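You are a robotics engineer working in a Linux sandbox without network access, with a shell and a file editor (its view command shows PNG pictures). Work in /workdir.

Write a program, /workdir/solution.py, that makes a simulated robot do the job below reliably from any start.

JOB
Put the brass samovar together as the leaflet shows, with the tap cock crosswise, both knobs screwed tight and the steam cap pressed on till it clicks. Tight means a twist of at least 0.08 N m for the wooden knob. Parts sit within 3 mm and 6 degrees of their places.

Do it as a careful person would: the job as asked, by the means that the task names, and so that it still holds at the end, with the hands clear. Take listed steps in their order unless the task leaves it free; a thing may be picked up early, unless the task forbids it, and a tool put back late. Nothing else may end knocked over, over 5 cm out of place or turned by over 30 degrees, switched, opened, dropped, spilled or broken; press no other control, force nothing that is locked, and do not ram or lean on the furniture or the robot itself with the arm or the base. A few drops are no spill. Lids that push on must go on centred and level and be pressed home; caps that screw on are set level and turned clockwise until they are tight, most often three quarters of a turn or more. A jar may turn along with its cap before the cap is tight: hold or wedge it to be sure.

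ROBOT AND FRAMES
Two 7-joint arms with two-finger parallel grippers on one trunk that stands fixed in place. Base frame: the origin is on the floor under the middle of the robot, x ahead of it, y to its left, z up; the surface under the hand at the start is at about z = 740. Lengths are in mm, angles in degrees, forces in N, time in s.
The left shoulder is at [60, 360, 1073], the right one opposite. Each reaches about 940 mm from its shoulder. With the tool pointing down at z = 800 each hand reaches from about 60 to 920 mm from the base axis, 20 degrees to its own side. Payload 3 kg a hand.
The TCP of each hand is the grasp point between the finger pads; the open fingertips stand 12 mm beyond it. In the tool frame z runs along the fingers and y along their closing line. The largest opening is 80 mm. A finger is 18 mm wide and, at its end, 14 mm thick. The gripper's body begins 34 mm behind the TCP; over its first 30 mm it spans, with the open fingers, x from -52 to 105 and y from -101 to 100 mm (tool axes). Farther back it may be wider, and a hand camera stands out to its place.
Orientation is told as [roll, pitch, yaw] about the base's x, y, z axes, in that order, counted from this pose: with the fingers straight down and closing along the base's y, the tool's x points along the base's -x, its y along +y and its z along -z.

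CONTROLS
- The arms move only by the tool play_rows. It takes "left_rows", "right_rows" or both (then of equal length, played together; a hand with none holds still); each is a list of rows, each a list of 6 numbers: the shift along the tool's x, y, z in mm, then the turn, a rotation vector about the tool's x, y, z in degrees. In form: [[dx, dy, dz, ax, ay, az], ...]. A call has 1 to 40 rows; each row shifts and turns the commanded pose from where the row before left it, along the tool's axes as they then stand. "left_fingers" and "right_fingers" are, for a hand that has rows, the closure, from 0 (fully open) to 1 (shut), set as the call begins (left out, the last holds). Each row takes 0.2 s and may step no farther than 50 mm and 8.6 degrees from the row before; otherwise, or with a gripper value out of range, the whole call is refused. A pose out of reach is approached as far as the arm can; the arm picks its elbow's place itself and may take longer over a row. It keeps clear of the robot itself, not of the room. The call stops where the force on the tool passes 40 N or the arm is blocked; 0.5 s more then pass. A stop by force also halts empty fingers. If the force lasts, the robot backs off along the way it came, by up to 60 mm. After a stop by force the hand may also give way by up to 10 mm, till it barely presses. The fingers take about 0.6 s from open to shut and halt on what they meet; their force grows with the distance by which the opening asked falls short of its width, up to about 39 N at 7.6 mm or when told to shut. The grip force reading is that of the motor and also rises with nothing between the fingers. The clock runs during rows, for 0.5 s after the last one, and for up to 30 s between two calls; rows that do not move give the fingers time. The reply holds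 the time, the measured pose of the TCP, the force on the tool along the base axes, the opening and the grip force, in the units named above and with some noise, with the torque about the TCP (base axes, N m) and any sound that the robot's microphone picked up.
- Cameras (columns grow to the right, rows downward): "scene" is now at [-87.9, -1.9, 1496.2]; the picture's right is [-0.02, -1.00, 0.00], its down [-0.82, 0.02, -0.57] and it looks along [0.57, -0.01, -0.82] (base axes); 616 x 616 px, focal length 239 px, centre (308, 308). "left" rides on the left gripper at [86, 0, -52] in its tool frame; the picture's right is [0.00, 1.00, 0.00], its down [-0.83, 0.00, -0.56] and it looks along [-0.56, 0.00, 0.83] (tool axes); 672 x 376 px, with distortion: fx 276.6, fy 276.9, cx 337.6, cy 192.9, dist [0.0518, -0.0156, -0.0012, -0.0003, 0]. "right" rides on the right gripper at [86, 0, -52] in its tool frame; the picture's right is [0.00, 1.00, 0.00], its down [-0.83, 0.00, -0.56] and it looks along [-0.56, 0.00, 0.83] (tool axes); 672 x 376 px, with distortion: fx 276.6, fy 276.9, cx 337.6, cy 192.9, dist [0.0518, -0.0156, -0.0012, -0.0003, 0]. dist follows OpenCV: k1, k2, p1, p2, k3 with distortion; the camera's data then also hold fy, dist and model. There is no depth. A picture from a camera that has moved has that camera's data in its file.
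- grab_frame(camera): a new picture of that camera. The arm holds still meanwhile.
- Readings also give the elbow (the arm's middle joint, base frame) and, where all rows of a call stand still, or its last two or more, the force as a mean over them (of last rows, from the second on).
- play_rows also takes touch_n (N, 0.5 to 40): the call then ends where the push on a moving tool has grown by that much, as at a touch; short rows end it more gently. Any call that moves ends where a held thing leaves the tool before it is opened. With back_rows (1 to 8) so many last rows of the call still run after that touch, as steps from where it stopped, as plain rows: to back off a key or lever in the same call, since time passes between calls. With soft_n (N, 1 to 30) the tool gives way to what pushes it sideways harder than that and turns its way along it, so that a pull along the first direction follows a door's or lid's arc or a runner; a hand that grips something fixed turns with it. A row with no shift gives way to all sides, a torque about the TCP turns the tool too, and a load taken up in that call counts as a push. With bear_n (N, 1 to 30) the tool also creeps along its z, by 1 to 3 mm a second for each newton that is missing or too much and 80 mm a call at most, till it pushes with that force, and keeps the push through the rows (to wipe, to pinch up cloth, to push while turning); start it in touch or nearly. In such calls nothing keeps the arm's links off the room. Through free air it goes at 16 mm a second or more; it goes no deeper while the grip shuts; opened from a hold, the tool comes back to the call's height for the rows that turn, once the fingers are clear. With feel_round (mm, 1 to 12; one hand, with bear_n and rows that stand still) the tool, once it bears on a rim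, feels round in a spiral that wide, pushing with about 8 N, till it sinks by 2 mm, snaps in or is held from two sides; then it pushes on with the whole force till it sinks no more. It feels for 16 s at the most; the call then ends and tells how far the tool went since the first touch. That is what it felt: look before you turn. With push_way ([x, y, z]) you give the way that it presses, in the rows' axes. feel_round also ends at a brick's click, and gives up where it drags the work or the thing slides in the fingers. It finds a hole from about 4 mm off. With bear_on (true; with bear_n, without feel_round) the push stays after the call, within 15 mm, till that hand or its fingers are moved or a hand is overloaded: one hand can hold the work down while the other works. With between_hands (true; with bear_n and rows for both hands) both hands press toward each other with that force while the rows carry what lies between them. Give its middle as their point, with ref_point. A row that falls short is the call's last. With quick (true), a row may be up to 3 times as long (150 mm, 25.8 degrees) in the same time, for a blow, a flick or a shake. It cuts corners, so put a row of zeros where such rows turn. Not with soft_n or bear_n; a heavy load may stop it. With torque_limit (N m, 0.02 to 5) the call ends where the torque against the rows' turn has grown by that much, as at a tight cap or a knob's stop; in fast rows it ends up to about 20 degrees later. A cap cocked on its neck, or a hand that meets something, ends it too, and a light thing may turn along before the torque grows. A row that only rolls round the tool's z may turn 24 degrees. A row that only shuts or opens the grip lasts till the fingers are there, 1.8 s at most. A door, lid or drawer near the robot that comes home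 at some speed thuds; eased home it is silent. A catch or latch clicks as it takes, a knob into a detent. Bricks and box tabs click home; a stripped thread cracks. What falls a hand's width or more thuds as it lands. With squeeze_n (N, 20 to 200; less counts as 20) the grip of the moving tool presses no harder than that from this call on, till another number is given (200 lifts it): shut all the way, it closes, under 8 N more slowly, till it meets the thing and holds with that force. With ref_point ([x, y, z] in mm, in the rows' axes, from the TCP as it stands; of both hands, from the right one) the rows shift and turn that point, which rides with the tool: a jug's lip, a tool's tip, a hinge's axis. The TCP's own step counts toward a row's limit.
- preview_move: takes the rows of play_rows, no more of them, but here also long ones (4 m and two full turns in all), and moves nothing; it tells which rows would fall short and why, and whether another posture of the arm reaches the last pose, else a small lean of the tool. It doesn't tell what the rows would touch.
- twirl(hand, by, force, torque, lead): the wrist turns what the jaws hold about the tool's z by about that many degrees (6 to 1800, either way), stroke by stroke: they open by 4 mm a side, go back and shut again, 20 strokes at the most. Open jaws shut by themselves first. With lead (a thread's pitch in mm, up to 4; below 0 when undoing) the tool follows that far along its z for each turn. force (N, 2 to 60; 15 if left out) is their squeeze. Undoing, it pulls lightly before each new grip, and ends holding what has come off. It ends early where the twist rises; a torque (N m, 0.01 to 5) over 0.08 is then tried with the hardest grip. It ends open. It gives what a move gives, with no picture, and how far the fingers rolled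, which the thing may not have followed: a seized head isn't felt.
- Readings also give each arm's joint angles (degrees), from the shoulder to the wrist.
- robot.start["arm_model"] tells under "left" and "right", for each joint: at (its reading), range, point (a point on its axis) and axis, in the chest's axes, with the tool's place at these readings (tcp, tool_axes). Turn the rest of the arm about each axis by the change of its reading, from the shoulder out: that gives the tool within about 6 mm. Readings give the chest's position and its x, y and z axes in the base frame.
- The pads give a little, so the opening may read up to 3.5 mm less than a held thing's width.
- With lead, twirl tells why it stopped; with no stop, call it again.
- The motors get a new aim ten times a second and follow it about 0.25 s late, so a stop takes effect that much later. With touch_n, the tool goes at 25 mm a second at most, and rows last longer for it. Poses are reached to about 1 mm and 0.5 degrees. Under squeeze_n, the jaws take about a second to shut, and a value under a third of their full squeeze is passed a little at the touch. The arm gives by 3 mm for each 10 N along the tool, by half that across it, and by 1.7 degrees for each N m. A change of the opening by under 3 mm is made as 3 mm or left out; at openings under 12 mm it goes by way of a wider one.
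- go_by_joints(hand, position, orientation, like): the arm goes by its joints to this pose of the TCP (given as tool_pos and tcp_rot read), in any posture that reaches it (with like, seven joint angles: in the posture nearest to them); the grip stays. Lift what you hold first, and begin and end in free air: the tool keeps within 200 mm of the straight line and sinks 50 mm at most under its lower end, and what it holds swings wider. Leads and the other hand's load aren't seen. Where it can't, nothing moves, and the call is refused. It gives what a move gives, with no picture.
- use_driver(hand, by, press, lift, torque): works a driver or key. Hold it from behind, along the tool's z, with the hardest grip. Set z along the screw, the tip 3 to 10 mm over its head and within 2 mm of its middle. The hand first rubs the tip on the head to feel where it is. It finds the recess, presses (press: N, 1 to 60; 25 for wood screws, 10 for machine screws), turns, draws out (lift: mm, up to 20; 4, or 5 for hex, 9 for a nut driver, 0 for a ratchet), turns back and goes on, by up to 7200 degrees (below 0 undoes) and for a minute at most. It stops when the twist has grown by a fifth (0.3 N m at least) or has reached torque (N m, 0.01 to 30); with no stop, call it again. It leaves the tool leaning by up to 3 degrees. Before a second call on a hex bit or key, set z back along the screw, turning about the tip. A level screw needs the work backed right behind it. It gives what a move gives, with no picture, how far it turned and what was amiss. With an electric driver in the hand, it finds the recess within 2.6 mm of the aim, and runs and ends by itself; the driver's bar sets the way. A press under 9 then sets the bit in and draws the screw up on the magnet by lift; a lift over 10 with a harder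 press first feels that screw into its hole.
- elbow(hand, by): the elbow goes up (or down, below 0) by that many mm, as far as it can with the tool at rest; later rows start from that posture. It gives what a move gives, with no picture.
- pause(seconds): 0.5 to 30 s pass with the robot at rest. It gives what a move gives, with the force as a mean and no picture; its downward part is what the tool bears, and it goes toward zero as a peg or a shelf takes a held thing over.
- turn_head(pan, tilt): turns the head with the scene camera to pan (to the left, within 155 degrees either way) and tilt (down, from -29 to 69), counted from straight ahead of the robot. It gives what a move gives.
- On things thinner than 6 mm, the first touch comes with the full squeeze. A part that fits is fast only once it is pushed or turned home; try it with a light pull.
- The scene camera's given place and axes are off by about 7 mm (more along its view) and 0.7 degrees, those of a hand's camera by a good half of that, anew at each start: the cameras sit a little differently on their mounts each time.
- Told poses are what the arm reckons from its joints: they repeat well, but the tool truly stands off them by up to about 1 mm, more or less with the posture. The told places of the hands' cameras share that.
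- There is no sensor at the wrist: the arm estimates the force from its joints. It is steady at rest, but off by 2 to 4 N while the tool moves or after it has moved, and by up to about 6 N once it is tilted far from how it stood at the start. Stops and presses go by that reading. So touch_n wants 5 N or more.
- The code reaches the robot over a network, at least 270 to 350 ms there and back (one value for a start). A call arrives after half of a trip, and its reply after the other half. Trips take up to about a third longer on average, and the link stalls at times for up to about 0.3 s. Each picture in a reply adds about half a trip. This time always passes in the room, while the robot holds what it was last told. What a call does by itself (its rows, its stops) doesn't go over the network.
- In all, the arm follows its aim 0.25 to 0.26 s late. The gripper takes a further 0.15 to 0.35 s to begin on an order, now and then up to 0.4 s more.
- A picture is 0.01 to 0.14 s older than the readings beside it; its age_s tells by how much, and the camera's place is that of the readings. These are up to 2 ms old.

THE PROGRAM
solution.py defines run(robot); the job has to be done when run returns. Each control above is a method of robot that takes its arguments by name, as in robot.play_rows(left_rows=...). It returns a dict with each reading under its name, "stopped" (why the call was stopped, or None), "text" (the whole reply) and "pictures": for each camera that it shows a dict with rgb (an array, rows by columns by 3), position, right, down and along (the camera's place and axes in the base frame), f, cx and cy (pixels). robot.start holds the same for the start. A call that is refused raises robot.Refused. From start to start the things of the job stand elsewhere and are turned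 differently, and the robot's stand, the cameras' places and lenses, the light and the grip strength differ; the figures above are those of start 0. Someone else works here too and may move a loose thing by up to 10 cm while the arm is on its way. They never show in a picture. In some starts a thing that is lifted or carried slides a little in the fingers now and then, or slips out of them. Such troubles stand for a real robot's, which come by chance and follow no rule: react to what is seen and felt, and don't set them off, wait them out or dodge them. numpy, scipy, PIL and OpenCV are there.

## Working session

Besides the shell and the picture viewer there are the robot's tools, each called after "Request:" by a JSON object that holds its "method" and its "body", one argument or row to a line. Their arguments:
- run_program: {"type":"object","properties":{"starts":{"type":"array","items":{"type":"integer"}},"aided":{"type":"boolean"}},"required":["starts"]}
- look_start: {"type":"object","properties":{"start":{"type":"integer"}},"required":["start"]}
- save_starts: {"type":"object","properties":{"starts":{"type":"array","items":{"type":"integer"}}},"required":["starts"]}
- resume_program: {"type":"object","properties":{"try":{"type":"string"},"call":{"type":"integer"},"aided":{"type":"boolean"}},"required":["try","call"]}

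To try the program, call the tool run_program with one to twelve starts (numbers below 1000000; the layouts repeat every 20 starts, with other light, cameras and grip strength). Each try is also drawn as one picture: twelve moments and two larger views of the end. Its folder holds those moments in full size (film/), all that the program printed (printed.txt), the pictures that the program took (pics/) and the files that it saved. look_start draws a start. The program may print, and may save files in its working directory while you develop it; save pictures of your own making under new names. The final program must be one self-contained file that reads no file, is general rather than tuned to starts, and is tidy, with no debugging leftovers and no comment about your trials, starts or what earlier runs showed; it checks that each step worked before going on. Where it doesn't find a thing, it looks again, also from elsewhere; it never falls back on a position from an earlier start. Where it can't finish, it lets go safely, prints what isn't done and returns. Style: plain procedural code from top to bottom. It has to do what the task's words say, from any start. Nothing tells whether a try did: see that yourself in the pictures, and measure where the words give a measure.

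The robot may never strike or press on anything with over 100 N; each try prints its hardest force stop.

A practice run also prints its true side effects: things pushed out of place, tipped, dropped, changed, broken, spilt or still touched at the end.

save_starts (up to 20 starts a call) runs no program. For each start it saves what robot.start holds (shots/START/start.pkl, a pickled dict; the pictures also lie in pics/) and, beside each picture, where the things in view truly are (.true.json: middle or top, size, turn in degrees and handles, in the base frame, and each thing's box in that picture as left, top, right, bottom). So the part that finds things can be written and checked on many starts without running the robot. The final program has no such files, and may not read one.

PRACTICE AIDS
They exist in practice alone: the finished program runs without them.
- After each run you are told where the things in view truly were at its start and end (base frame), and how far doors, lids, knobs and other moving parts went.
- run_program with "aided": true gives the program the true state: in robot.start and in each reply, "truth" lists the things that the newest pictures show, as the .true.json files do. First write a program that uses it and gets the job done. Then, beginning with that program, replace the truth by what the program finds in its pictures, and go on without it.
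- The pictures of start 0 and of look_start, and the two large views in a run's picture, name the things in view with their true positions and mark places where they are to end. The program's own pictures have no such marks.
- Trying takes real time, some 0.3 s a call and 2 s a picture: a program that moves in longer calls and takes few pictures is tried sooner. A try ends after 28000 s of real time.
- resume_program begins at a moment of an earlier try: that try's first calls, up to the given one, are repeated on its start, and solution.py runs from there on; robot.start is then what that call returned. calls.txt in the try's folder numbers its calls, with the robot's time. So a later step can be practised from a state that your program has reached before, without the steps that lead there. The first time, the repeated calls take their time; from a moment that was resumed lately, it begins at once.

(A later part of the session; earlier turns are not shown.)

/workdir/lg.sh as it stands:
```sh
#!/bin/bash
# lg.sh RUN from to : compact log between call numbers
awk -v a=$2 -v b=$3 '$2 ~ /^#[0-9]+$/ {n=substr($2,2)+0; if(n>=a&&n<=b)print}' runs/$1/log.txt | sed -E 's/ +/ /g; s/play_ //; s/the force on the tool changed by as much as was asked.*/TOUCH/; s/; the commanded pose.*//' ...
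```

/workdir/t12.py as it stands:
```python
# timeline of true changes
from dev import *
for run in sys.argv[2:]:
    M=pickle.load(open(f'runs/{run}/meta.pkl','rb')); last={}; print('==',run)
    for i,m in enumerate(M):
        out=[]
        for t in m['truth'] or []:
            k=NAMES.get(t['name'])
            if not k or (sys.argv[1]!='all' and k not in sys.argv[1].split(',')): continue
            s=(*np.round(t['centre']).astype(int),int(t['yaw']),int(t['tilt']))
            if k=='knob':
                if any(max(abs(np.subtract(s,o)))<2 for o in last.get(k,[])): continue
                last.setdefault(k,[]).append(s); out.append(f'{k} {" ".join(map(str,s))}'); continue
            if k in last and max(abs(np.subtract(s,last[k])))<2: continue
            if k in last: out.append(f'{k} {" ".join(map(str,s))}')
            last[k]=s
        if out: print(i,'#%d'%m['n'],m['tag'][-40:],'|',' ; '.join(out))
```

```bash
cd /workdir && for r in $(ls runs | grep -E "^0(21|27|28)_"); do grep -E "stopped'" runs/$r/log.txt | grep -v -E "TOUCH|left the tool|torque asked|TROUBLE" | sed -E "s/^/$r /" | cut -c1-330; done
```

```text
021_start136    218 #80        . play_ l 22 {'touch_n': 6} <560.1 460.0 763.0 y-179.9 l0.1> F [-0.1 -1.  -1.3] o 14.6 j [15, -22, -34] -11 {'stopped': "stopped in row 19 (left hand): the force on the tool changed by as much as was asked; the commanded pose now lies on the row's line, as far along as the tool got", 'stopped in ro
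021_start136    408 #156        . play_ l 22 {'touch_n': 6} <460.4 459.9 785.5 y119.7 l0.1> F [-1.4  1.9  0.7] o 36.7 j [8, -17, -91] -74 {'stopped': "stopped in row 21 (left hand): the force on the tool changed by as much as was asked; the commanded pose now lies on the row's line, as far along as the tool got", 'stopped in row
021_start136    478 #184         . play_ r 22 {'touch_n': 6} <640.3 -280.1 771.4 y-179.8 l0.2> F [ 1.3 -0.9  1.1] o 19.4 j [33, -24, -12] 8 {'stopped': "stopped in row 20 (right hand): the force on the tool changed by as much as was asked; the commanded pose now lies on the row's line, as far along as the tool got", 'stopped in 
021_start136    645 #247        . play_ l 22 {'touch_n': 6} <844.3 461.9 777.1 y45.3 l10.6> F [-1.5 -0.2 -1.1] o 55.1 j [-10, 6, -132] -134 {'stopped': 'stopped in row 22 (left hand): the arm was blocked (forearm on something outside); the commanded pose is now the measured one', 'the left forearm leant on something, up to 41 N'
021_start136    730 #280         . play_ l 22 {'touch_n': 6} <460.2 200.1 761.1 y90.1 l0.1> F [-0.6 -0.7  0.8] o 14.9 j [28, -4, -75] -68 {'stopped': "stopped in row 20 (left hand): the force on the tool changed by as much as was asked; the commanded pose now lies on the row's line, as far along as the tool got", 'hardest press 
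021_start136    761 #294       . play_ l 22 {'touch_n': 6} <640.4 0.3 790.0 y-149.9 l0.0> F [-0.9  0.1 -9. ] o 71.8 j [54, -25, 46] 62 {'stopped': "stopped in row 20 (left hand): the force on the tool changed by as much as was asked; the commanded pose now lies on the row's line, as far along as the tool got", 'hardest press of 
021_start136    813 #314       . play_ l 16 {'touch_n': 6} <641.3 0.1 806.1 y135.1 l0.5> F [-1.2  0.4  0.8] o 14.6 j [42, -12, -20] -13 {'stopped': "stopped in row 15 (left hand): the force on the tool changed by as much as was asked; the commanded pose now lies on the row's line, as far along as the tool got", 'hardest press of
021_start137    131 #47        . play_ l 22 {'touch_n': 6} <639.6 460.4 786.1 y119.9 l0.2> F [0.4 1.2 1.4] o 36.8 j [16, -24, -89] -70 {'stopped': "stopped in row 21 (left hand): the force on the tool changed by as much as was asked; the commanded pose now lies on the row's line, as far along as the tool got", 'stopped in row 21
021_start137    206 #76         . play_ r 22 {'touch_n': 6} <660.3 -359.9 770.6 y120.1 l0.2> F [0.4 0.3 1.3] o 19.5 j [18, -17, 46] 60 {'stopped': "stopped in row 21 (right hand): the force on the tool changed by as much as was asked; the commanded pose now lies on the row's line, as far along as the tool got", 'stopped in row 2
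021_start137    248 #92       . play_ l 22 {'touch_n': 6} <640.2 -0.1 792.1 y120.0 l20.1> F [ 1.7  0.4 -9. ] o 71.4 j [6, 24, -21] -60 {'stopped': "stopped in row 21 (left hand): the force on the tool changed by as much as was asked; the commanded pose now lies on the row's line, as far along as the tool got", 'stopped in row 21
021_start137    373 #146        . play_ l 16 {'touch_n': 6} <640.3 0.9 805.6 y-179.9 l0.4> F [ 2.1  0.9 -0.1] o 14.7 j [32, 0, 32] 32 {'stopped': "stopped in row 15 (left hand): the force on the tool changed by as much as was asked; the commanded pose now lies on the row's line, as far along as the tool got", 'stopped in row 15 
021_start137    422 #168       . play_ l 11 {'touch_n': 6} <640.7 0.2 947.4 y90.0 l0.1> F [ 1.4  0.5 -5.3] o 48.1 j [14, 21, -51] -58 {'stopped': "stopped in row 10 (left hand): the force on the tool changed by as much as was asked; the commanded pose now lies on the row's line, as far along as the tool got", 'stopped in row 10 
021_start137    658 #268       . play_ r 13 {'touch_n': 6} <641.9 -56.9 964.2 y-103.7 l0.1> F [0.6 0.6 0.5] o 19.5 j [31, -4, -50] -49 {'stopped': "stopped in row 7 (right hand): the force on the tool changed by as much as was asked; the commanded pose now lies on the row's line, as far along as the tool got", 'stopped in row 7 
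021_start137    960 #318         . play_ r 22 {'touch_n': 6} <660.1 -360.1 771.1 y120.0 l0.1> F [ 0.5 -0.2  0.8] o 19.3 j [18, -17, 46] 60 {'stopped': "stopped in row 21 (right hand): the force on the tool changed by as much as was asked; the commanded pose now lies on the row's line, as far along as the tool got", 'stopped in r
021_start137   1015 #339       . play_ r 13 {'touch_n': 6} <638.8 59.3 960.5 y-103.6 l0.2> F [ 0.6 -0.6  2.5] o 19.5 j [30, 7, -38] -41 {'stopped': "stopped in row 9 (right hand): the force on the tool changed by as much as was asked; the commanded pose now lies on the row's line, as far along as the tool got", 'stopped in row 9
021_start137   1307 #388         . play_ r 22 {'touch_n': 6} <660.8 -360.5 762.4 y120.2 l0.1> F [-0.5  0.3  0.5] o 14.7 j [20, -19, 43] 60 {'stopped': "stopped in row 19 (right hand): the force on the tool changed by as much as was asked; the commanded pose now lies on the row's line, as far along as the tool got", 'stopped in r
021_start137   1360 #410       . play_ r 13 {'touch_n': 8} <696.0 2.2 945.7 y150.1 l0.2> F [-0.6 -0.1  1.6] o 14.7 j [45, -22, 52] 60 {'stopped': "stopped in row 12 (right hand): the force on the tool changed by as much as was asked; the commanded pose now lies on the row's line, as far along as the tool got", 'stopped in row 12
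021_start137   1467 #449       . play_ r 18 {'touch_n': 6} <640.7 1.2 977.0 y-134.2 l0.3> F [ 0.8 -0.7  1.6] o 58.2 j [34, -3, -15] -14 {'stopped': "stopped in row 17 (right hand): the force on the tool changed by as much as was asked; the commanded pose now lies on the row's line, as far along as the tool got", 'stopped in row 
021_start137   1528 #473       . play_ r 12 {'touch_n': 6} <640.6 0.9 1047.6 y140.9 l0.1> F [1.  0.3 0.5] o 46.8 j [47, -19, 66] 71 {'stopped': "stopped in row 11 (right hand): the force on the tool changed by as much as was asked; the commanded pose now lies on the row's line, as far along as the tool got", 'stopped in row 11 (
021_start137   1584 #496       . play_ r 11 {'touch_n': 6} <639.9 0.8 1066.5 y150.8 l0.0> F [ 0.8 -0.3  1. ] o 14.5 j [36, -5, 60] 61 {'stopped': "stopped in row 11 (right hand): the force on the tool changed by as much as was asked; the commanded pose now lies on the row's line, as far along as the tool got", 'stopped in row 11
021_start138    133 #47        . play_ r 22 {'touch_n': 6} <640.3 -460.3 775.2 y179.8 l0.1> F [-0.7  2.2  1.2] o 57.6 j [6, -15, -22] -10 {'stopped': "stopped in row 21 (right hand): the force on the tool changed by as much as was asked; the commanded pose now lies on the row's line, as far along as the tool got", 'stopped in ro
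021_start138    340 #126         . play_ l 23 {'touch_n': 6} <499.2 340.1 773.2 y-149.9 l0.2> F [-0.3 -0.4  2.1] o 19.2 j [30, -21, 8] 33 {'stopped': "stopped in row 20 (left hand): the force on the tool changed by as much as was asked; the commanded pose now lies on the row's line, as far along as the tool got", 'stopped in row
021_start138    378 #141        . play_ l 22 {'touch_n': 6} <621.3 280.1 754.2 y-120.0 l10.1> F [-1.5  0.5  0.5] o 15.0 j [30, -19, 70] 94 {'stopped': "stopped in row 21 (left hand): the force on the tool changed by as much as was asked; the commanded pose now lies on the row's line, as far along as the tool got", 'stopped in ro
021_start138    412 #155       . play_ l 22 {'touch_n': 6} <580.8 -0.1 789.6 y149.8 l0.2> F [-2.6  0.4 -9. ] o 71.4 j [31, 4, 7] 4 {'stopped': "stopped in row 21 (left hand): the force on the tool changed by as much as was asked; the commanded pose now lies on the row's line, as far along as the tool got", 'stopped in row 21 (le
021_start138    457 #175       . play_ l 15 {'touch_n': 6} <581.2 -1.5 805.7 y-149.7 l0.2> F [0.3 1.8 1. ] o 14.4 j [44, -9, 59] 65 {'stopped': "stopped in row 14 (left hand): the force on the tool changed by as much as was asked; the commanded pose now lies on the row's line, as far along as the tool got", 'stopped in row 14 (l
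021_start138    601 #233       . play_ l 11 {'touch_n': 6} <581.7 -0.7 946.5 y90.2 l0.1> F [-0.3  0.6 -4.3] o 48.0 j [36, -1, -55] -55 {'stopped': "stopped in row 10 (left hand): the force on the tool changed by as much as was asked; the commanded pose now lies on the row's line, as far along as the tool got", 'stopped in row 10
021_start138    743 #288       . play_ r 30 {'touch_n': 6} <580.1 -0.7 944.1 y-72.3 l0.1> F [-1.3  1.3  0.8] o 55.2 j [10, 27, -64] -73 {'stopped': "stopped in row 29 (right hand): the force on the tool changed by as much as was asked; the commanded pose now lies on the row's line, as far along as the tool got", 'stopped in row 
021_start138    812 #314       . play_ l 13 {'touch_n': 6} <583.5 -58.9 962.5 y107.5 l0.0> F [-1.  -1.4  3.5] o 19.2 j [14, 30, -23] -34 {'stopped': "stopped in row 8 (left hand): the force on the tool changed by as much as was asked; the commanded pose now lies on the row's line, as far along as the tool got", 'stopped in row 8
021_start138   1141 #384         . play_ r 22 {'touch_n': 6} <460.3 -459.8 771.1 y120.1 l0.2> F [-1.9  1.7  2.5] o 19.2 j [27, -32, 10] 46 {'stopped': "stopped in row 21 (right hand): the force on the tool changed by as much as was asked; the commanded pose now lies on the row's line, as far along as the tool got", 'stopped in r
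021_start138   1200 #404       . play_ r 13 {'touch_n': 6} <579.0 56.6 962.3 y-88.7 l0.2> F [-0.9  1.9  1.1] o 19.2 j [49, -12, -57] -53 {'stopped': "stopped in row 8 (right hand): the force on the tool changed by as much as was asked; the commanded pose now lies on the row's line, as far along as the tool got", 'stopped in row 
021_start138   1558 #487         . play_ r 22 {'touch_n': 6} <479.9 -460.1 760.5 y119.9 l0.3> F [-0.3  2.   0.5] o 14.7 j [10, -17, 23] 47 {'stopped': "stopped in row 20 (right hand): the force on the tool changed by as much as was asked; the commanded pose now lies on the row's line, as far along as the tool got", 'stopped in r
021_start138   1614 #508       . play_ r 13 {'touch_n': 8} <637.8 -1.3 946.2 y150.3 l0.4> F [-2.2  0.   2.3] o 14.7 j [43, -13, 57] 62 {'stopped': "stopped in row 13 (right hand): the force on the tool changed by as much as was asked; the commanded pose now lies on the row's line, as far along as the tool got", 'stopped in row 1
021_start138   1760 #563       . play_ r 18 {'touch_n': 6} <579.9 -2.0 977.2 y-134.8 l0.1> F [-2.5 -0.6  1.7] o 58.5 j [22, 14, -7] -11 {'stopped': "stopped in row 16 (right hand): the force on the tool changed by as much as was asked; the commanded pose now lies on the row's line, as far along as the tool got", 'stopped in row 
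021_start138   1823 #589       . play_ r 12 {'touch_n': 6} <581.1 -0.9 1047.7 y140.5 l0.1> F [-1.   2.1  1.5] o 46.5 j [18, 19, 78] 74 {'stopped': "stopped in row 11 (right hand): the force on the tool changed by as much as was asked; the commanded pose now lies on the row's line, as far along as the tool got", 'stopped in row 1
021_start138   1933 #637       . play_ r 10 {'touch_n': 6} <582.1 -1.6 1066.2 y152.5 l0.2> F [-1.1  0.8  0.5] o 14.7 j [42, -9, 60] 62 {'stopped': "stopped in row 10 (right hand): the force on the tool changed by as much as was asked; the commanded pose now lies on the row's line, as far along as the tool got", 'stopped in row 1
021_start139    122 #46        . play_ r 22 {'touch_n': 6} <479.8 -419.7 770.6 y-135.0 l0.1> F [-0.4  0.7  1.5] o 55.5 j [4, -9, -64] -53 {'stopped': "stopped in row 20 (right hand): the force on the tool changed by as much as was asked; the commanded pose now lies on the row's line, as far along as the tool got", 'stopped in ro
021_start139    158 #60        . play_ r 22 {'touch_n': 6} <641.0 -419.3 774.9 y-179.9 l0.2> F [-0.6  0.7  1.9] o 57.7 j [10, -15, -19] -6 {'stopped': "stopped in row 20 (right hand): the force on the tool changed by as much as was asked; the commanded pose now lies on the row's line, as far along as the tool got", 'stopped in r
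021_start139    197 #75        . play_ l 22 {'touch_n': 6} <580.4 459.9 786.3 y120.2 l0.2> F [ 0.8 -0.4  1. ] o 36.6 j [15, -23, -90] -71 {'stopped': "stopped in row 20 (left hand): the force on the tool changed by as much as was asked; the commanded pose now lies on the row's line, as far along as the tool got", 'stopped in row
021_start139    274 #105         . play_ r 22 {'touch_n': 6} <641.1 -260.2 769.6 y119.9 l0.2> F [-0.3 -0.2  0.3] o 19.5 j [30, -20, 54] 70 {'stopped': "stopped in row 21 (right hand): the force on the tool changed by as much as was asked; the commanded pose now lies on the row's line, as far along as the tool got", 'stopped in r
021_start139    344 #134         . play_ l 22 {'touch_n': 6} <539.5 319.3 770.8 y120.0 l0.1> F [ 0.2 -1.1  0.6] o 19.5 j [17, -10, -66] -55 {'stopped': "stopped in row 20 (left hand): the force on the tool changed by as much as was asked; the commanded pose now lies on the row's line, as far along as the tool got", 'stopped in r
021_start139    411 #162         . play_ r 22 {'touch_n': 6} <660.2 -340.0 760.8 y-120.1 l0.0> F [-0.2  2.5  2.2] o 14.9 j [23, -20, -75] -58 {'stopped': "stopped in row 20 (right hand): the force on the tool changed by as much as was asked; the commanded pose now lies on the row's line, as far along as the tool got", 'stopped i
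021_start139    463 #181       . play_ l 22 {'touch_n': 6} <580.5 0.0 789.7 y-164.9 l0.2> F [ 0.3 -1.6 -8.8] o 70.7 j [32, 2, 51] 50 {'stopped': "stopped in row 21 (left hand): the force on the tool changed by as much as was asked; the commanded pose now lies on the row's line, as far along as the tool got", 'stopped in row 21 (
021_start139    507 #200       . play_ l 15 {'touch_n': 6} <581.2 -0.8 806.3 y150.3 l0.1> F [ 0.9 -0.1  2.1] o 14.6 j [11, 25, 21] 5 {'stopped': "stopped in row 14 (left hand): the force on the tool changed by as much as was asked; the commanded pose now lies on the row's line, as far along as the tool got", 'stopped in row 14 (
021_start139    557 #221       . play_ l 12 {'touch_n': 6} <581.7 -0.4 947.4 y75.0 l0.2> F [ 0.3 -0.2 -6.2] o 46.5 j [18, 18, -65] -70 {'stopped': "stopped in row 9 (left hand): the force on the tool changed by as much as was asked; the commanded pose now lies on the row's line, as far along as the tool got", 'stopped in row 9 (
021_start139    693 #274       . play_ r 30 {'touch_n': 6} <581.2 1.3 943.4 y-102.4 l0.1> F [1.9 1.  1.2] o 55.2 j [58, -26, -52] -43 {'stopped': "stopped in row 29 (right hand): the force on the tool changed by as much as was asked; the commanded pose now lies on the row's line, as far along as the tool got", 'stopped in row 29
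021_start139   1094 #374       . play_ r 13 {'touch_n': 6} <578.4 58.9 959.7 y-102.6 l0.1> F [-0.3 -0.2  2.7] o 19.2 j [26, 15, -33] -38 {'stopped': "stopped in row 10 (right hand): the force on the tool changed by as much as was asked; the commanded pose now lies on the row's line, as far along as the tool got", 'stopped in row
< truncated lines 47-635 >
...36, -7, 87] 90 {'stopped': "stopped in row 11 (left hand): the force on the tool changed by as much as was asked; the commanded pose now lies on the row's line, as far along as the tool got", 'stopped in row 1
028_start183    475 #184        . play_ r 30 {'touch_n': 6} <621.7 40.1 949.4 y-146.5 l0.1> F [0.4 1.5 1.6] o 54.7 j [25, 13, 7] 2 {'stopped': "stopped in row 26 (right hand): the force on the tool changed by as much as was asked; the commanded pose now lies on the row's line, as far along as the tool got", 'stopped in row 26 (r
028_start183    480 #188        . play_ r 9 {'touch_n': 6} <622.2 40.5 949.6 y-147.0 l0.3> F [1.1 1.2 0.8] o 54.7 j [25, 13, 8] 2 {'stopped': "stopped in row 5 (right hand): the force on the tool changed by as much as was asked; the commanded pose now lies on the row's line, as far along as the tool got", 'stopped in row 5 (righ
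028_start183    484 #191        . play_ r 9 {'touch_n': 6} <622.4 41.2 949.4 y-146.9 l0.1> F [2.3 1.7 1.8] o 54.7 j [25, 13, 7] 2 {'stopped': "stopped in row 4 (right hand): the force on the tool changed by as much as was asked; the commanded pose now lies on the row's line, as far along as the tool got", 'stopped in row 4 (righ
028_start183    489 #194        . play_ r 9 {'touch_n': 6} <621.1 41.0 949.5 y-146.9 l0.1> F [ 2.2 -0.2 -3.3] o 54.7 j [25, 13, 7] 2 {'stopped': "stopped in row 5 (right hand): the force on the tool changed by as much as was asked; the commanded pose now lies on the row's line, as far along as the tool got", 'stopped in row 5 (r
028_start183    494 #198        . play_ r 9 {'touch_n': 6} <620.6 40.9 949.6 y-146.9 l0.1> F [2.4 0.7 0.3] o 54.7 j [25, 13, 7] 2 {'stopped': "stopped in row 5 (right hand): the force on the tool changed by as much as was asked; the commanded pose now lies on the row's line, as far along as the tool got", 'stopped in row 5 (righ
028_start183    500 #202        . play_ r 9 {'touch_n': 6} <621.6 39.6 949.2 y-146.9 l0.0> F [ 2.1 -0.3 -1.8] o 54.7 j [25, 13, 7] 2 {'stopped': "stopped in row 5 (right hand): the force on the tool changed by as much as was asked; the commanded pose now lies on the row's line, as far along as the tool got", 'stopped in row 5 (r
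028_start183    504 #205        . play_ r 9 {'touch_n': 6} <621.8 39.3 949.3 y-146.9 l0.0> F [1.3 1.3 1.5] o 54.7 j [24, 13, 7] 2 {'stopped': "stopped in row 4 (right hand): the force on the tool changed by as much as was asked; the commanded pose now lies on the row's line, as far along as the tool got", 'stopped in row 4 (righ
028_start183    509 #209        . play_ r 9 {'touch_n': 6} <623.3 40.1 949.3 y-146.9 l0.1> F [ 1.5  0.2 -0.3] o 54.7 j [25, 13, 7] 2 {'stopped': "stopped in row 5 (right hand): the force on the tool changed by as much as was asked; the commanded pose now lies on the row's line, as far along as the tool got", 'stopped in row 5 (r
028_start183    515 #213        . play_ r 9 {'touch_n': 6} <622.8 41.8 949.2 y-146.9 l0.1> F [-0.2 -1.6 -0.7] o 54.7 j [25, 13, 7] 2 {'stopped': "stopped in row 5 (right hand): the force on the tool changed by as much as was asked; the commanded pose now lies on the row's line, as far along as the tool got", 'stopped in row 5 (r
028_start183    521 #218        . play_ r 9 {'touch_n': 6} <622.6 42.2 949.3 y-146.9 l0.1> F [ 1.2 -0.8  1.3] o 54.7 j [25, 13, 7] 2 {'stopped': "stopped in row 4 (right hand): the force on the tool changed by as much as was asked; the commanded pose now lies on the row's line, as far along as the tool got", 'stopped in row 4 (r
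028_start183    525 #221        . play_ r 9 {'touch_n': 6} <620.4 43.2 949.9 y-146.9 l0.5> F [ 1.9 -1.4 -1.2] o 54.7 j [25, 13, 8] 3 {'stopped': "stopped in row 5 (right hand): the force on the tool changed by as much as was asked; the commanded pose now lies on the row's line, as far along as the tool got", 'stopped in row 5 (r
028_start183    531 #225        . play_ r 9 {'touch_n': 6} <619.6 41.8 949.7 y-146.9 l0.3> F [ 2.7 -0.9 -1.3] o 54.7 j [25, 13, 8] 3 {'stopped': "stopped in row 5 (right hand): the force on the tool changed by as much as was asked; the commanded pose now lies on the row's line, as far along as the tool got", 'stopped in row 5 (r
028_start183    538 #230        . play_ r 9 {'touch_n': 6} <618.7 40.6 949.7 y-146.8 l0.1> F [ 3.1  0.4 -2.7] o 54.7 j [25, 13, 7] 2 {'stopped': "stopped in row 5 (right hand): the force on the tool changed by as much as was asked; the commanded pose now lies on the row's line, as far along as the tool got", 'stopped in row 5 (r
028_start183    542 #233        . play_ r 9 {'touch_n': 6} <619.8 39.4 949.5 y-146.8 l0.0> F [ 1.8  2.3 -2.8] o 54.7 j [25, 13, 7] 2 {'stopped': "stopped in row 4 (right hand): the force on the tool changed by as much as was asked; the commanded pose now lies on the row's line, as far along as the tool got", 'stopped in row 4 (r
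028_start183    546 #236        . play_ r 9 {'touch_n': 6} <620.3 38.4 949.6 y-146.8 l0.1> F [ 1.   2.2 -1.7] o 54.7 j [24, 13, 7] 2 {'stopped': "stopped in row 4 (right hand): the force on the tool changed by as much as was asked; the commanded pose now lies on the row's line, as far along as the tool got", 'stopped in row 4 (r
028_start183    550 #239        . play_ r 9 {'touch_n': 6} <622.5 38.3 949.3 y-146.8 l0.2> F [ 0.   3.  -2.3] o 54.7 j [24, 13, 7] 2 {'stopped': "stopped in row 5 (right hand): the force on the tool changed by as much as was asked; the commanded pose now lies on the row's line, as far along as the tool got", 'stopped in row 5 (r
028_start183    555 #243        . play_ r 9 {'touch_n': 6} <623.0 39.0 949.0 y-146.8 l0.1> F [ 0.2  3.5 -1.2] o 54.7 j [25, 13, 7] 2 {'stopped': "stopped in row 5 (right hand): the force on the tool changed by as much as was asked; the commanded pose now lies on the row's line, as far along as the tool got", 'stopped in row 5 (r
028_start183    561 #247        . play_ r 9 {'touch_n': 6} <624.5 40.1 948.9 y-146.9 l0.1> F [-2.1  0.8 -0.1] o 54.7 j [25, 13, 7] 2 {'stopped': "stopped in row 4 (right hand): the force on the tool changed by as much as was asked; the commanded pose now lies on the row's line, as far along as the tool got", 'stopped in row 4 (r
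028_start183    565 #250        . play_ r 8 {'touch_n': 6} <624.7 41.5 949.0 y-146.8 l0.1> F [ 0.6 -1.4 -0.2] o 54.7 j [25, 13, 7] 2 {'stopped': "stopped in row 4 (right hand): the force on the tool changed by as much as was asked; the commanded pose now lies on the row's line, as far along as the tool got", 'stopped in row 4 (r
028_start183    569 #253        . play_ r 8 {'touch_n': 6} <624.2 42.7 949.7 y-146.9 l0.1> F [-1.3 -0.2 -1.1] o 54.7 j [25, 13, 7] 2 {'stopped': "stopped in row 4 (right hand): the force on the tool changed by as much as was asked; the commanded pose now lies on the row's line, as far along as the tool got", 'stopped in row 4 (r
028_start183    573 #256        . play_ r 9 {'touch_n': 6} <622.7 43.4 949.3 y-146.9 l0.2> F [-0.2 -0.5 -2.8] o 54.7 j [25, 13, 8] 3 {'stopped': "stopped in row 5 (right hand): the force on the tool changed by as much as was asked; the commanded pose now lies on the row's line, as far along as the tool got", 'stopped in row 5 (r
028_start183    579 #260        . play_ r 9 {'touch_n': 6} <620.8 43.6 949.3 y-146.9 l0.4> F [ 0.7 -0.1 -1.5] o 54.7 j [25, 13, 8] 3 {'stopped': "stopped in row 5 (right hand): the force on the tool changed by as much as was asked; the commanded pose now lies on the row's line, as far along as the tool got", 'stopped in row 5 (r
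028_start183    583 #263        . play_ r 9 {'touch_n': 6} <619.9 42.8 949.7 y-146.9 l0.1> F [ 2.2 -1.9  0. ] o 54.7 j [25, 13, 7] 3 {'stopped': "stopped in row 4 (right hand): the force on the tool changed by as much as was asked; the commanded pose now lies on the row's line, as far along as the tool got", 'stopped in row 4 (r
028_start183    588 #267        . play_ r 9 {'touch_n': 6} <617.8 41.6 949.6 y-146.9 l0.3> F [ 1.3  2.4 -1.8] o 54.7 j [25, 13, 8] 3 {'stopped': "stopped in row 5 (right hand): the force on the tool changed by as much as was asked; the commanded pose now lies on the row's line, as far along as the tool got", 'stopped in row 5 (r
028_start183    594 #271        . play_ r 9 {'touch_n': 6} <617.9 40.1 949.8 y-146.9 l0.2> F [ 0.7  2.4 -1. ] o 54.7 j [25, 13, 7] 3 {'stopped': "stopped in row 4 (right hand): the force on the tool changed by as much as was asked; the commanded pose now lies on the row's line, as far along as the tool got", 'stopped in row 4 (r
028_start183    598 #274        . play_ r 9 {'touch_n': 6} <618.7 39.9 949.5 y-146.9 l0.2> F [ 0.6  0.7 -1.7] o 54.7 j [25, 13, 7] 2 {'stopped': "stopped in row 5 (right hand): the force on the tool changed by as much as was asked; the commanded pose now lies on the row's line, as far along as the tool got", 'stopped in row 5 (r
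028_start183    604 #279        . play_ r 9 {'touch_n': 6} <619.7 37.8 949.4 y-146.9 l0.2> F [ 0.3  1.9 -2.1] o 54.7 j [24, 13, 7] 2 {'stopped': "stopped in row 5 (right hand): the force on the tool changed by as much as was asked; the commanded pose now lies on the row's line, as far along as the tool got", 'stopped in row 5 (r
028_start183    609 #282        . play_ r 9 {'touch_n': 6} <620.5 37.3 949.3 y-146.8 l0.1> F [0.9 1.9 0.8] o 54.7 j [24, 13, 7] 2 {'stopped': "stopped in row 5 (right hand): the force on the tool changed by as much as was asked; the commanded pose now lies on the row's line, as far along as the tool got", 'stopped in row 5 (righ
028_start183    613 #285        . play_ r 9 {'touch_n': 6} <621.6 37.3 949.2 y-146.8 l0.3> F [ 1.3  1.7 -3.3] o 54.7 j [24, 13, 7] 2 {'stopped': "stopped in row 5 (right hand): the force on the tool changed by as much as was asked; the commanded pose now lies on the row's line, as far along as the tool got", 'stopped in row 5 (r
028_start183    617 #288        . play_ r 9 {'touch_n': 6} <622.9 37.8 949.1 y-146.7 l0.3> F [-1.2  1.8 -0.4] o 54.7 j [24, 13, 6] 2 {'stopped': "stopped in row 4 (right hand): the force on the tool changed by as much as was asked; the commanded pose now lies on the row's line, as far along as the tool got", 'stopped in row 4 (r
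028_start183    622 #292        . play_ r 9 {'touch_n': 6} <624.4 39.2 949.7 y-146.7 l0.1> F [-2.6  0.4  0.4] o 54.7 j [25, 13, 7] 2 {'stopped': "stopped in row 4 (right hand): the force on the tool changed by as much as was asked; the commanded pose now lies on the row's line, as far along as the tool got", 'stopped in row 4 (r
028_start183    639 #297        . play_ r 22 {'touch_n': 6} <639.9 -280.2 775.7 y120.1 l0.3> F [ 1.1 -0.7  0.7] o 54.7 j [12, -4, 65] 68 {'stopped': "stopped in row 19 (right hand): the force on the tool changed by as much as was asked; the commanded pose now lies on the row's line, as far along as the tool got", 'stopped in row
028_start183    744 #336        . play_ r 30 {'touch_n': 6} <622.7 40.6 942.6 y-75.5 l0.1> F [ 0.9  0.1 -1. ] o 54.7 j [29, 8, -66] -69 {'stopped': "stopped in row 28 (right hand): the force on the tool changed by as much as was asked; the commanded pose now lies on the row's line, as far along as the tool got", 'stopped in row 
028_start183    851 #374          . play_ r 22 {'touch_n': 6} <539.9 -280.2 772.9 y119.6 l0.4> F [ 0.9 -0.3  1.3] o 19.5 j [-6, 13, 83] 70 {'stopped': "stopped in row 19 (right hand): the force on the tool changed by as much as was asked; the commanded pose now lies on the row's line, as far along as the tool got", 'stopped in r
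028_start183    904 #397        . play_ r 13 {'touch_n': 6} <624.8 -18.2 959.9 y-102.9 l0.1> F [0.7 0.8 0.7] o 19.6 j [14, 20, -39] -46 {'stopped': "stopped in row 8 (right hand): the force on the tool changed by as much as was asked; the commanded pose now lies on the row's line, as far along as the tool got", 'stopped in row 8
028_start183   1217 #462         . play_ r 22 {'touch_n': 6} <539.9 -280.4 767.8 y120.0 l20.2> F [ 2.7 -0.3  0. ] o 19.7 j [2, 4, 38] 36 {'stopped': "stopped in row 13 (right hand): the force on the tool changed by as much as was asked; the commanded pose now lies on the row's line, as far along as the tool got", 'stopped in row
028_start183   1229 #466        . play_ r 22 {'touch_n': 6} <660.0 -299.9 755.6 y89.9 l19.7> F [2.9 0.  1.7] o 19.7 j [3, 1, 61] 61 {'stopped': "stopped in row 20 (right hand): the force on the tool changed by as much as was asked; the commanded pose now lies on the row's line, as far along as the tool got", 'stopped in row 20 (
028_start183   1354 #513          . play_ l 22 {'touch_n': 6} <579.4 359.8 771.0 y119.9 l0.1> F [1.2 2.  2.1] o 19.7 j [-2, 2, -58] -60 {'stopped': "stopped in row 21 (left hand): the force on the tool changed by as much as was asked; the commanded pose now lies on the row's line, as far along as the tool got", 'stopped in row 2
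028_start183   1400 #533        . play_ l 13 {'touch_n': 6} <621.3 97.7 959.8 y91.1 l0.0> F [1.  1.1 2.4] o 19.6 j [2, 25, -57] -64 {'stopped': "stopped in row 9 (left hand): the force on the tool changed by as much as was asked; the commanded pose now lies on the row's line, as far along as the tool got", 'stopped in row 9 (lef
028_start183   1679 #584          . play_ r 22 {'touch_n': 6} <540.3 -260.4 762.2 y149.9 l0.2> F [2.2 0.1 1.9] o 14.8 j [23, -8, 31] 42 {'stopped': "stopped in row 19 (right hand): the force on the tool changed by as much as was asked; the commanded pose now lies on the row's line, as far along as the tool got", 'stopped in row 
028_start183   1729 #604        . play_ r 12 {'touch_n': 8} <677.8 34.7 945.8 y173.8 l0.1> F [ 1.7 -0.4  1.1] o 15.0 j [36, -4, 37] 39 {'stopped': "stopped in row 11 (right hand): the force on the tool changed by as much as was asked; the commanded pose now lies on the row's line, as far along as the tool got", 'stopped in row 1
028_start183   1880 #666        . play_ r 17 {'touch_n': 6} <622.9 40.1 977.3 y-137.7 l0.1> F [ 1.6 -1.1  1.7] o 58.2 j [37, -2, -8] -7 {'stopped': "stopped in row 16 (right hand): the force on the tool changed by as much as was asked; the commanded pose now lies on the row's line, as far along as the tool got", 'stopped in row 
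028_start183   1948 #692        . play_ r 13 {'touch_n': 6} <622.9 40.0 1046.8 y157.3 l0.1> F [ 1.  -0.8  1.9] o 46.9 j [36, -1, 58] 58 {'stopped': "stopped in row 12 (right hand): the force on the tool changed by as much as was asked; the commanded pose now lies on the row's line, as far along as the tool got", 'stopped in row 
028_start183   2012 #718        . play_ r 11 {'touch_n': 6} <622.7 39.9 1066.5 y147.0 l0.1> F [ 1.4 -2.3  2.2] o 14.7 j [37, -2, 68] 68 {'stopped': "stopped in row 10 (right hand): the force on the tool changed by as much as was asked; the commanded pose now lies on the row's line, as far along as the tool got", 'stopped in row 
```

```bash
cd /workdir && for r in $(ls runs | grep -E "^0(21|27|28)_"); do grep -E "stopped'" runs/$r/log.txt | grep -v -E "changed by as much|left the tool|torque asked|TROUBLE" | sed -E "s/^/$r /; s/ +/ /g" | cut -c1-260; done | head -20
```

```text
021_start136 645 #247 . play_ l 22 {'touch_n': 6} <844.3 461.9 777.1 y45.3 l10.6> F [-1.5 -0.2 -1.1] o 55.1 j [-10, 6, -132] -134 {'stopped': 'stopped in row 22 (left hand): the arm was blocked (forearm on something outside); the commanded pose is now the meas
027_start163 1104 #408 . play_ l 22 {'touch_n': 6} <460.1 199.8 771.0 y90.3 l0.1> F [ 2.5 -0.6 0.9] o 19.4 j [66, -35, -105] -68 {'stopped': 'stopped in row 20 (left hand): the force on the tool passed its limit at 40 N (the readings are from after the stop); 
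027_start164 1072 #297 . twirl l 0 {'by': 360, 'force': 15, 'torque': 0.13, 'lead': 0.8} <641.0 55.3 954.3 y15.7 l0.3> F [ 0.3 -0.5 0.1] o 0.0 j [0, 32, -126] -137 {'stopped': 'the grip shut on nothing', 'fingers rolled': 112.0, 'strokes': 2} clock: 1071.7
028_start168 1108 #441 . twirl r 0 {'by': 360, 'force': 15, 'torque': 0.13, 'lead': 0.8} <584.2 -59.7 958.1 y-72.6 l0.2> F [-0.7 -0.6 0.7] o 0.2 j [16, 15, -74] -78 {'stopped': 'the grip shut on nothing', 'heard': 'thud', 'fingers rolled': 150.0, 'strokes': 2}
028_start179 938 #338 . twirl r 0 {'by': 360, 'force': 15, 'torque': 0.13, 'lead': 0.8} <623.5 -100.5 957.4 y156.0 l0.3> F [ 1.3 -0.6 -0.1] o 19.8 j [21, 4, 50] 49 {'stopped': 'the force on the tool passed its limit at 40 N (the readings are from after the sto
```

```bash
cd /workdir && ./lg.sh 027_start163 406 409 330 | grep -v -E "refine|identify" | sed -E "s/ +/ /g" | tail -12; grep "#408 " runs/027_start163/log.txt | grep play | cut -c250-900; ./lg.sh 028_start179 336 342 700 | grep twirl | sed -E "s/ +/ /g";  ./lg.sh 027_start164 292 299 260 | grep -E "twirl" | sed -E "s/ +/ /g"; python3 t12.py "lid,boiler,cock" 027_start164 028_start179 | cut -c1-170
```

```text
 1096 #406 . r 31 {'right_fingers': 0.0} <428.7 -520.6 1078.9 y179.9 l0.2> F [ 0. 1.7 -1.8] o 80.1 j [-17, -6, -21] -23 
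 1096 #406 >set_aside left
 1096 #406 >set_down left <460.0 200.0 740.0 y90.0 l0.0> 9
 1099 #407 . l 12 <460.3 200.0 806.5 y90.3 l0.1> F [0.4 1.8 1.8] o 19.4 j [73, -44, -98] -68 
 1099 #407 >lower left <460.0 200.0 740.0 y90.0 l0.0>
 1104 #408 . l 22 {'touch_n': 6} <460.1 199.8 771.0 y90.3 l0.1> F [ 2.5 -0.6 0.9] o 19.4 j [66, -35, -105] -68 {'stopped': 'stopped in row 20 (left hand): the force on the tool passed its limit at 40 N (the readings are from after the stop)
 1104 #408 <lower -0.04
 1104 #408 >release left
 1106 #409 . l 2 {'left_fingers': 0.595} <460.2 199.8 771.0 y90.3 l0.1> F [ 2.2 -0.5 1. ] o 32.3 j [66, -35, -105] -68 {'stops so far': '1, the hardest at 40 N'} 
e stop); the commanded pose is now the measured one', 'stops so far': '1, the hardest at 40 N', 'stopped in row 20 (left hand)': 'the force on the tool passed its limit at 40 N (the readings are from after the stop); the commanded pose is now the measured one'} 
 920 #336 . twirl r 0 {'by': 360, 'force': 15, 'torque': 0.13, 'lead': 0.8} <621.7 -98.3 958.5 y-102.3 l0.4> F [ 1. -1. -0.6] o 31.8 j [9, 18, -47] -53 {'fingers rolled': 360.0, 'strokes': 4} 
 938 #338 . twirl r 0 {'by': 360, 'force': 15, 'torque': 0.13, 'lead': 0.8} <623.5 -100.5 957.4 y156.0 l0.3> F [ 1.3 -0.6 -0.1] o 19.8 j [21, 4, 50] 49 {'stopped': 'the force on the tool passed its limit at 40 N (the readings are from after the stop)
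 966 #340 . twirl r 0 {'by': 360, 'force': 15, 'torque': 0.13, 'lead': 0.8} <622.6 -100.5 957.5 y156.2 l0.1> F [-0.1 -1.7 0.1] o 31.8 j [21, 4, 50] 49 {'stops so far': '1, the hardest at 40 N', 'fingers rolled': 360.0, 'strokes': 3} 
 1050 #295 . twirl l 0 {'by': 360, 'force': 15, 'torque': 0.13, 'lead': 0.8} <638.3 58.9 952.3 y90.2 l0.3> F [ 0. -0.4 -0.4] o 31.8 j [10, 20, -55] -62 {'fingers rolled': 360.0, 'strokes': 4} 
 1072 #297 . twirl l 0 {'by': 360, 'force': 15, 'torque': 0.13, 'lead': 0.8} <641.0 55.3 954.3 y15.7 l0.3> F [ 0.3 -0.5 0.1] o 0.0 j [0, 32, -126] -137 {'stopped': 'the grip shut on nothing', 'fingers rolled': 112.0, 'strokes': 2} clock: 1071.7
== 027_start164
40 #166 ut_right:left,boiler/inspect:left,boiler | boiler 602 1 878 -90 0
47 #188 t:cock/insert_cock:right/spout_end:right | cock 520 2 882 89 0
48 #190 t:cock/insert_cock:right/spout_end:right | cock 520 1 872 89 0
49 #192 t:cock/insert_cock:right/spout_end:right | cock 520 1 864 89 0
50 #197 /put_right:right,cock/inspect:right,cock | cock 520 1 855 89 0
57 #223 id/put_right:right,lid/inspect:right,lid | lid 641 1 927 -87 0
64 #262 ut_right:left,knob 1/inspect:left,knob 1 | boiler 602 0 878 -88 0 ; cock 520 -4 855 93 0
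71 #302 ut_right:left,knob 2/inspect:left,knob 2 | boiler 602 0 878 -90 0 ; cock 520 0 855 90 0 ; lid 643 1 927 -109 0
76 #319 ut_right:left,knob 2/inspect:left,knob 2 | cock 520 3 855 88 0 ; lid 641 -1 927 -111 0
92 #394 :lid/put_right:left,lid/inspect:left,lid | lid 641 1 927 -92 0
== 028_start179
17 #51 site:/rearrange:crown/locate:right,crown | lid 480 -420 754 -179 0
23 #82 te:/rearrange:knob 2/locate:right,knob 2 | cock 580 459 769 -150 0
62 #253 ut_right:left,boiler/inspect:left,boiler | boiler 580 -41 878 -90 0
69 #275 fit:cock/insert_cock:left/spout_end:left | cock 499 -41 882 -90 0
70 #277 fit:cock/insert_cock:left/spout_end:left | cock 498 -41 872 -90 0
71 #279 fit:cock/insert_cock:left/spout_end:left | cock 498 -41 864 -90 0
72 #284 ck/put_right:left,cock/inspect:left,cock | cock 498 -41 855 -90 0
79 #311 id/put_right:right,lid/inspect:right,lid | lid 620 -42 927 -86 0
86 #352 _right:right,knob 1/inspect:right,knob 1 | boiler 581 -43 878 -86 0 ; cock 500 -48 855 -86 0 ; lid 620 -40 927 -86 0
93 #390 ut_right:left,knob 2/inspect:left,knob 2 | cock 498 -47 855 -87 0 ; lid 619 -40 927 -92 0
104 #450 lid/put_right:right,lid/inspect:left,lid | lid 619 -41 927 -87 0
```

```bash
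cd /workdir && cat > solution.py <<'EOF'
import numpy as np
def show(r, tag):
    t = [f"{x['name']} {np.round(x['centre']).tolist()} {x.get('turn', x.get('yaw'))} t{x.get('tilt')}" for x in r.get('truth', []) if any(k in x['name'] for k in ('boiler', 'knob', 'lid', 'cock')) and 'teapot' not in x['name'] and x['centre'][2] > 800]
    print(tag, r['right_tool_pos'], r['right_tcp_rot'], r['right_wrist_force'], r['right_opening'], r.get('stopped'), r.get('heard'), r.get('fingers rolled'), t)
def run(robot):
    show(robot.start, 'start')
    r = robot.twirl(hand='right', by=360, force=15, torque=0.13, lead=0.8)
    show(r, 'twirl')
    print(r['text'][:600])
    show(robot.grab_frame(camera='right'), 'pic')
EOF
ls runs | tail -3
```

```text
028_start178
028_start179
028_start183
```

Request:
{"method": "resume_program", "body": {
  "try": "028_start168",
  "call": 440,
  "aided": true
}}

```text
start 168: the program crashed; ended at 1116 s after 2 calls; force stops 0; side effects: none; picture: runs/029_start168/film.png
truly, at the start (base frame, mm): samovar foot middle [677.0, 80.0, 771.0], turned 60.0 degrees; fire grate middle [460.0, 424.0, 753.0], turned -98.0 degrees; samovar boiler middle [823.0, 346.0, 824.0], turned -94.0 degrees; tap cock middle [511.0, 291.0, 769.0], turned -24.0 degrees; samovar lid middle [669.0, -130.0, 754.0], turned -179.0 degrees; samovar crown middle [521.0, 40.0, 760.0], turned 110.0 degrees; small teapot middle [577.0, -331.0, 776.0], turned -138.0 degrees; small teapot lid middle [743.0, -356.0, 755.0], turned 116.0 degrees; wooden knob middle [821.0, -110.0, 751.0], turned -50.0 degrees; wooden knob middle [510.0, -39.0, 751.0], turned -125.0 degrees; steam cap middle [574.0, 367.0, 748.0], turned 5.0 degrees; leaflet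 middle [992.0, -139.0, 873.0], turned -95.0 degrees
truly, at the end (base frame, mm): samovar foot middle [581.0, -1.0, 771.0], turned 21.0 degrees; fire grate middle [580.0, -1.0, 799.0], turned -128.0 degrees; samovar boiler middle [542.0, 3.0, 878.0], turned -97.0 degrees; tap cock middle [461.0, 13.0, 855.0], turned -95.0 degrees; samovar lid middle [582.0, -2.0, 927.0], turned -88.0 degrees; samovar crown middle [640.0, 280.0, 760.0], turned 110.0 degrees; small teapot middle [577.0, -331.0, 776.0], turned -138.0 degrees; small teapot lid middle [743.0, -356.0, 755.0], turned 116.0 degrees; wooden knob middle [503.0, -257.0, 751.0], turned 24.0 degrees; wooden knob middle [584.0, -60.0, 945.0], turned -43.0 degrees; steam cap middle [574.0, 367.0, 748.0], turned 5.0 degrees; leaflet middle [992.0, -139.0, 873.0], turned -95.0 degrees
start [583.9, -60.5, 961.4] [0.1, 0.1, 77.5] [-1.0, -0.8, 1.2] 31.6 None None None ['samovar boiler [542.0, 4.0, 878.0] -97.0 t0', 'tap cock [461.0, 14.0, 855.0] -96.0 t0', 'samovar lid [582.0, -1.0, 927.0] -88.0 t0', 'wooden knob [584.0, -59.0, 946.0] -43.0 t0']
twirl [584.4, -60.7, 960.9] [0.0, -0.6, 77.5] [-0.6, -0.7, -0.4] 31.6 None None 360.0 ['samovar boiler [542.0, 3.0, 878.0] -97.0 t0', 'tap cock [461.0, 13.0, 855.0] -95.0 t0', 'samovar lid [582.0, -2.0, 927.0] -88.0 t0', 'wooden knob [584.0, -60.0, 945.0] -43.0 t0']
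clock: 1114.9
left_tool_pos: [429.1, 520.1, 1080.8]
left_tcp_rot: [-0.1, 0.1, -0.1]
left_wrist_force: [-0.6, 2.0, -2.4]
left_mean force: [-0.61, 1.99, -2.42]
left_wrist_torque: [-0.15, 0.02, -0.15]
left_opening: 80.1
left_gripper_force: 0.1
left_joint angles: [-24.9, -25.8, 1.4, 143.5, 0.7, 62.5, -24.1]
left_elbow: [2.8, 330.9, 1393.0]
right_tool_pos: [584.4, -60.7, 960.9]
right_tcp_rot: [0.0, -0.6, 77.5]
right_wrist_force: [-0.6, -0.7, -0.4]
right_mean force: [-0.65, -0.64, -0.39]
right_wrist_torque: [0.1, -0.28, -0.04]
right_opening: 31.6
right_gripper_force: 0.0
right_joint angles: [16.8, 1
Traceback (most recent call last):
  File "solution.py", line 10, in run
    show(robot.grab_frame(camera='right'), 'pic')
    ~~~~^^^^^^^^^^^^^^^^^^^^^^^^^^^^^^^^^^^^^^^^^
  File "solution.py", line 4, in show
    print(tag, r['right_tool_pos'], r['right_tcp_rot'], r['right_wrist_force'], r['right_opening'], r.get('stopped'), r.get('heard'), r.get('fingers rolled'), t)
               ~^^^^^^^^^^^^^^^^^^
KeyError: 'right_tool_pos'
```

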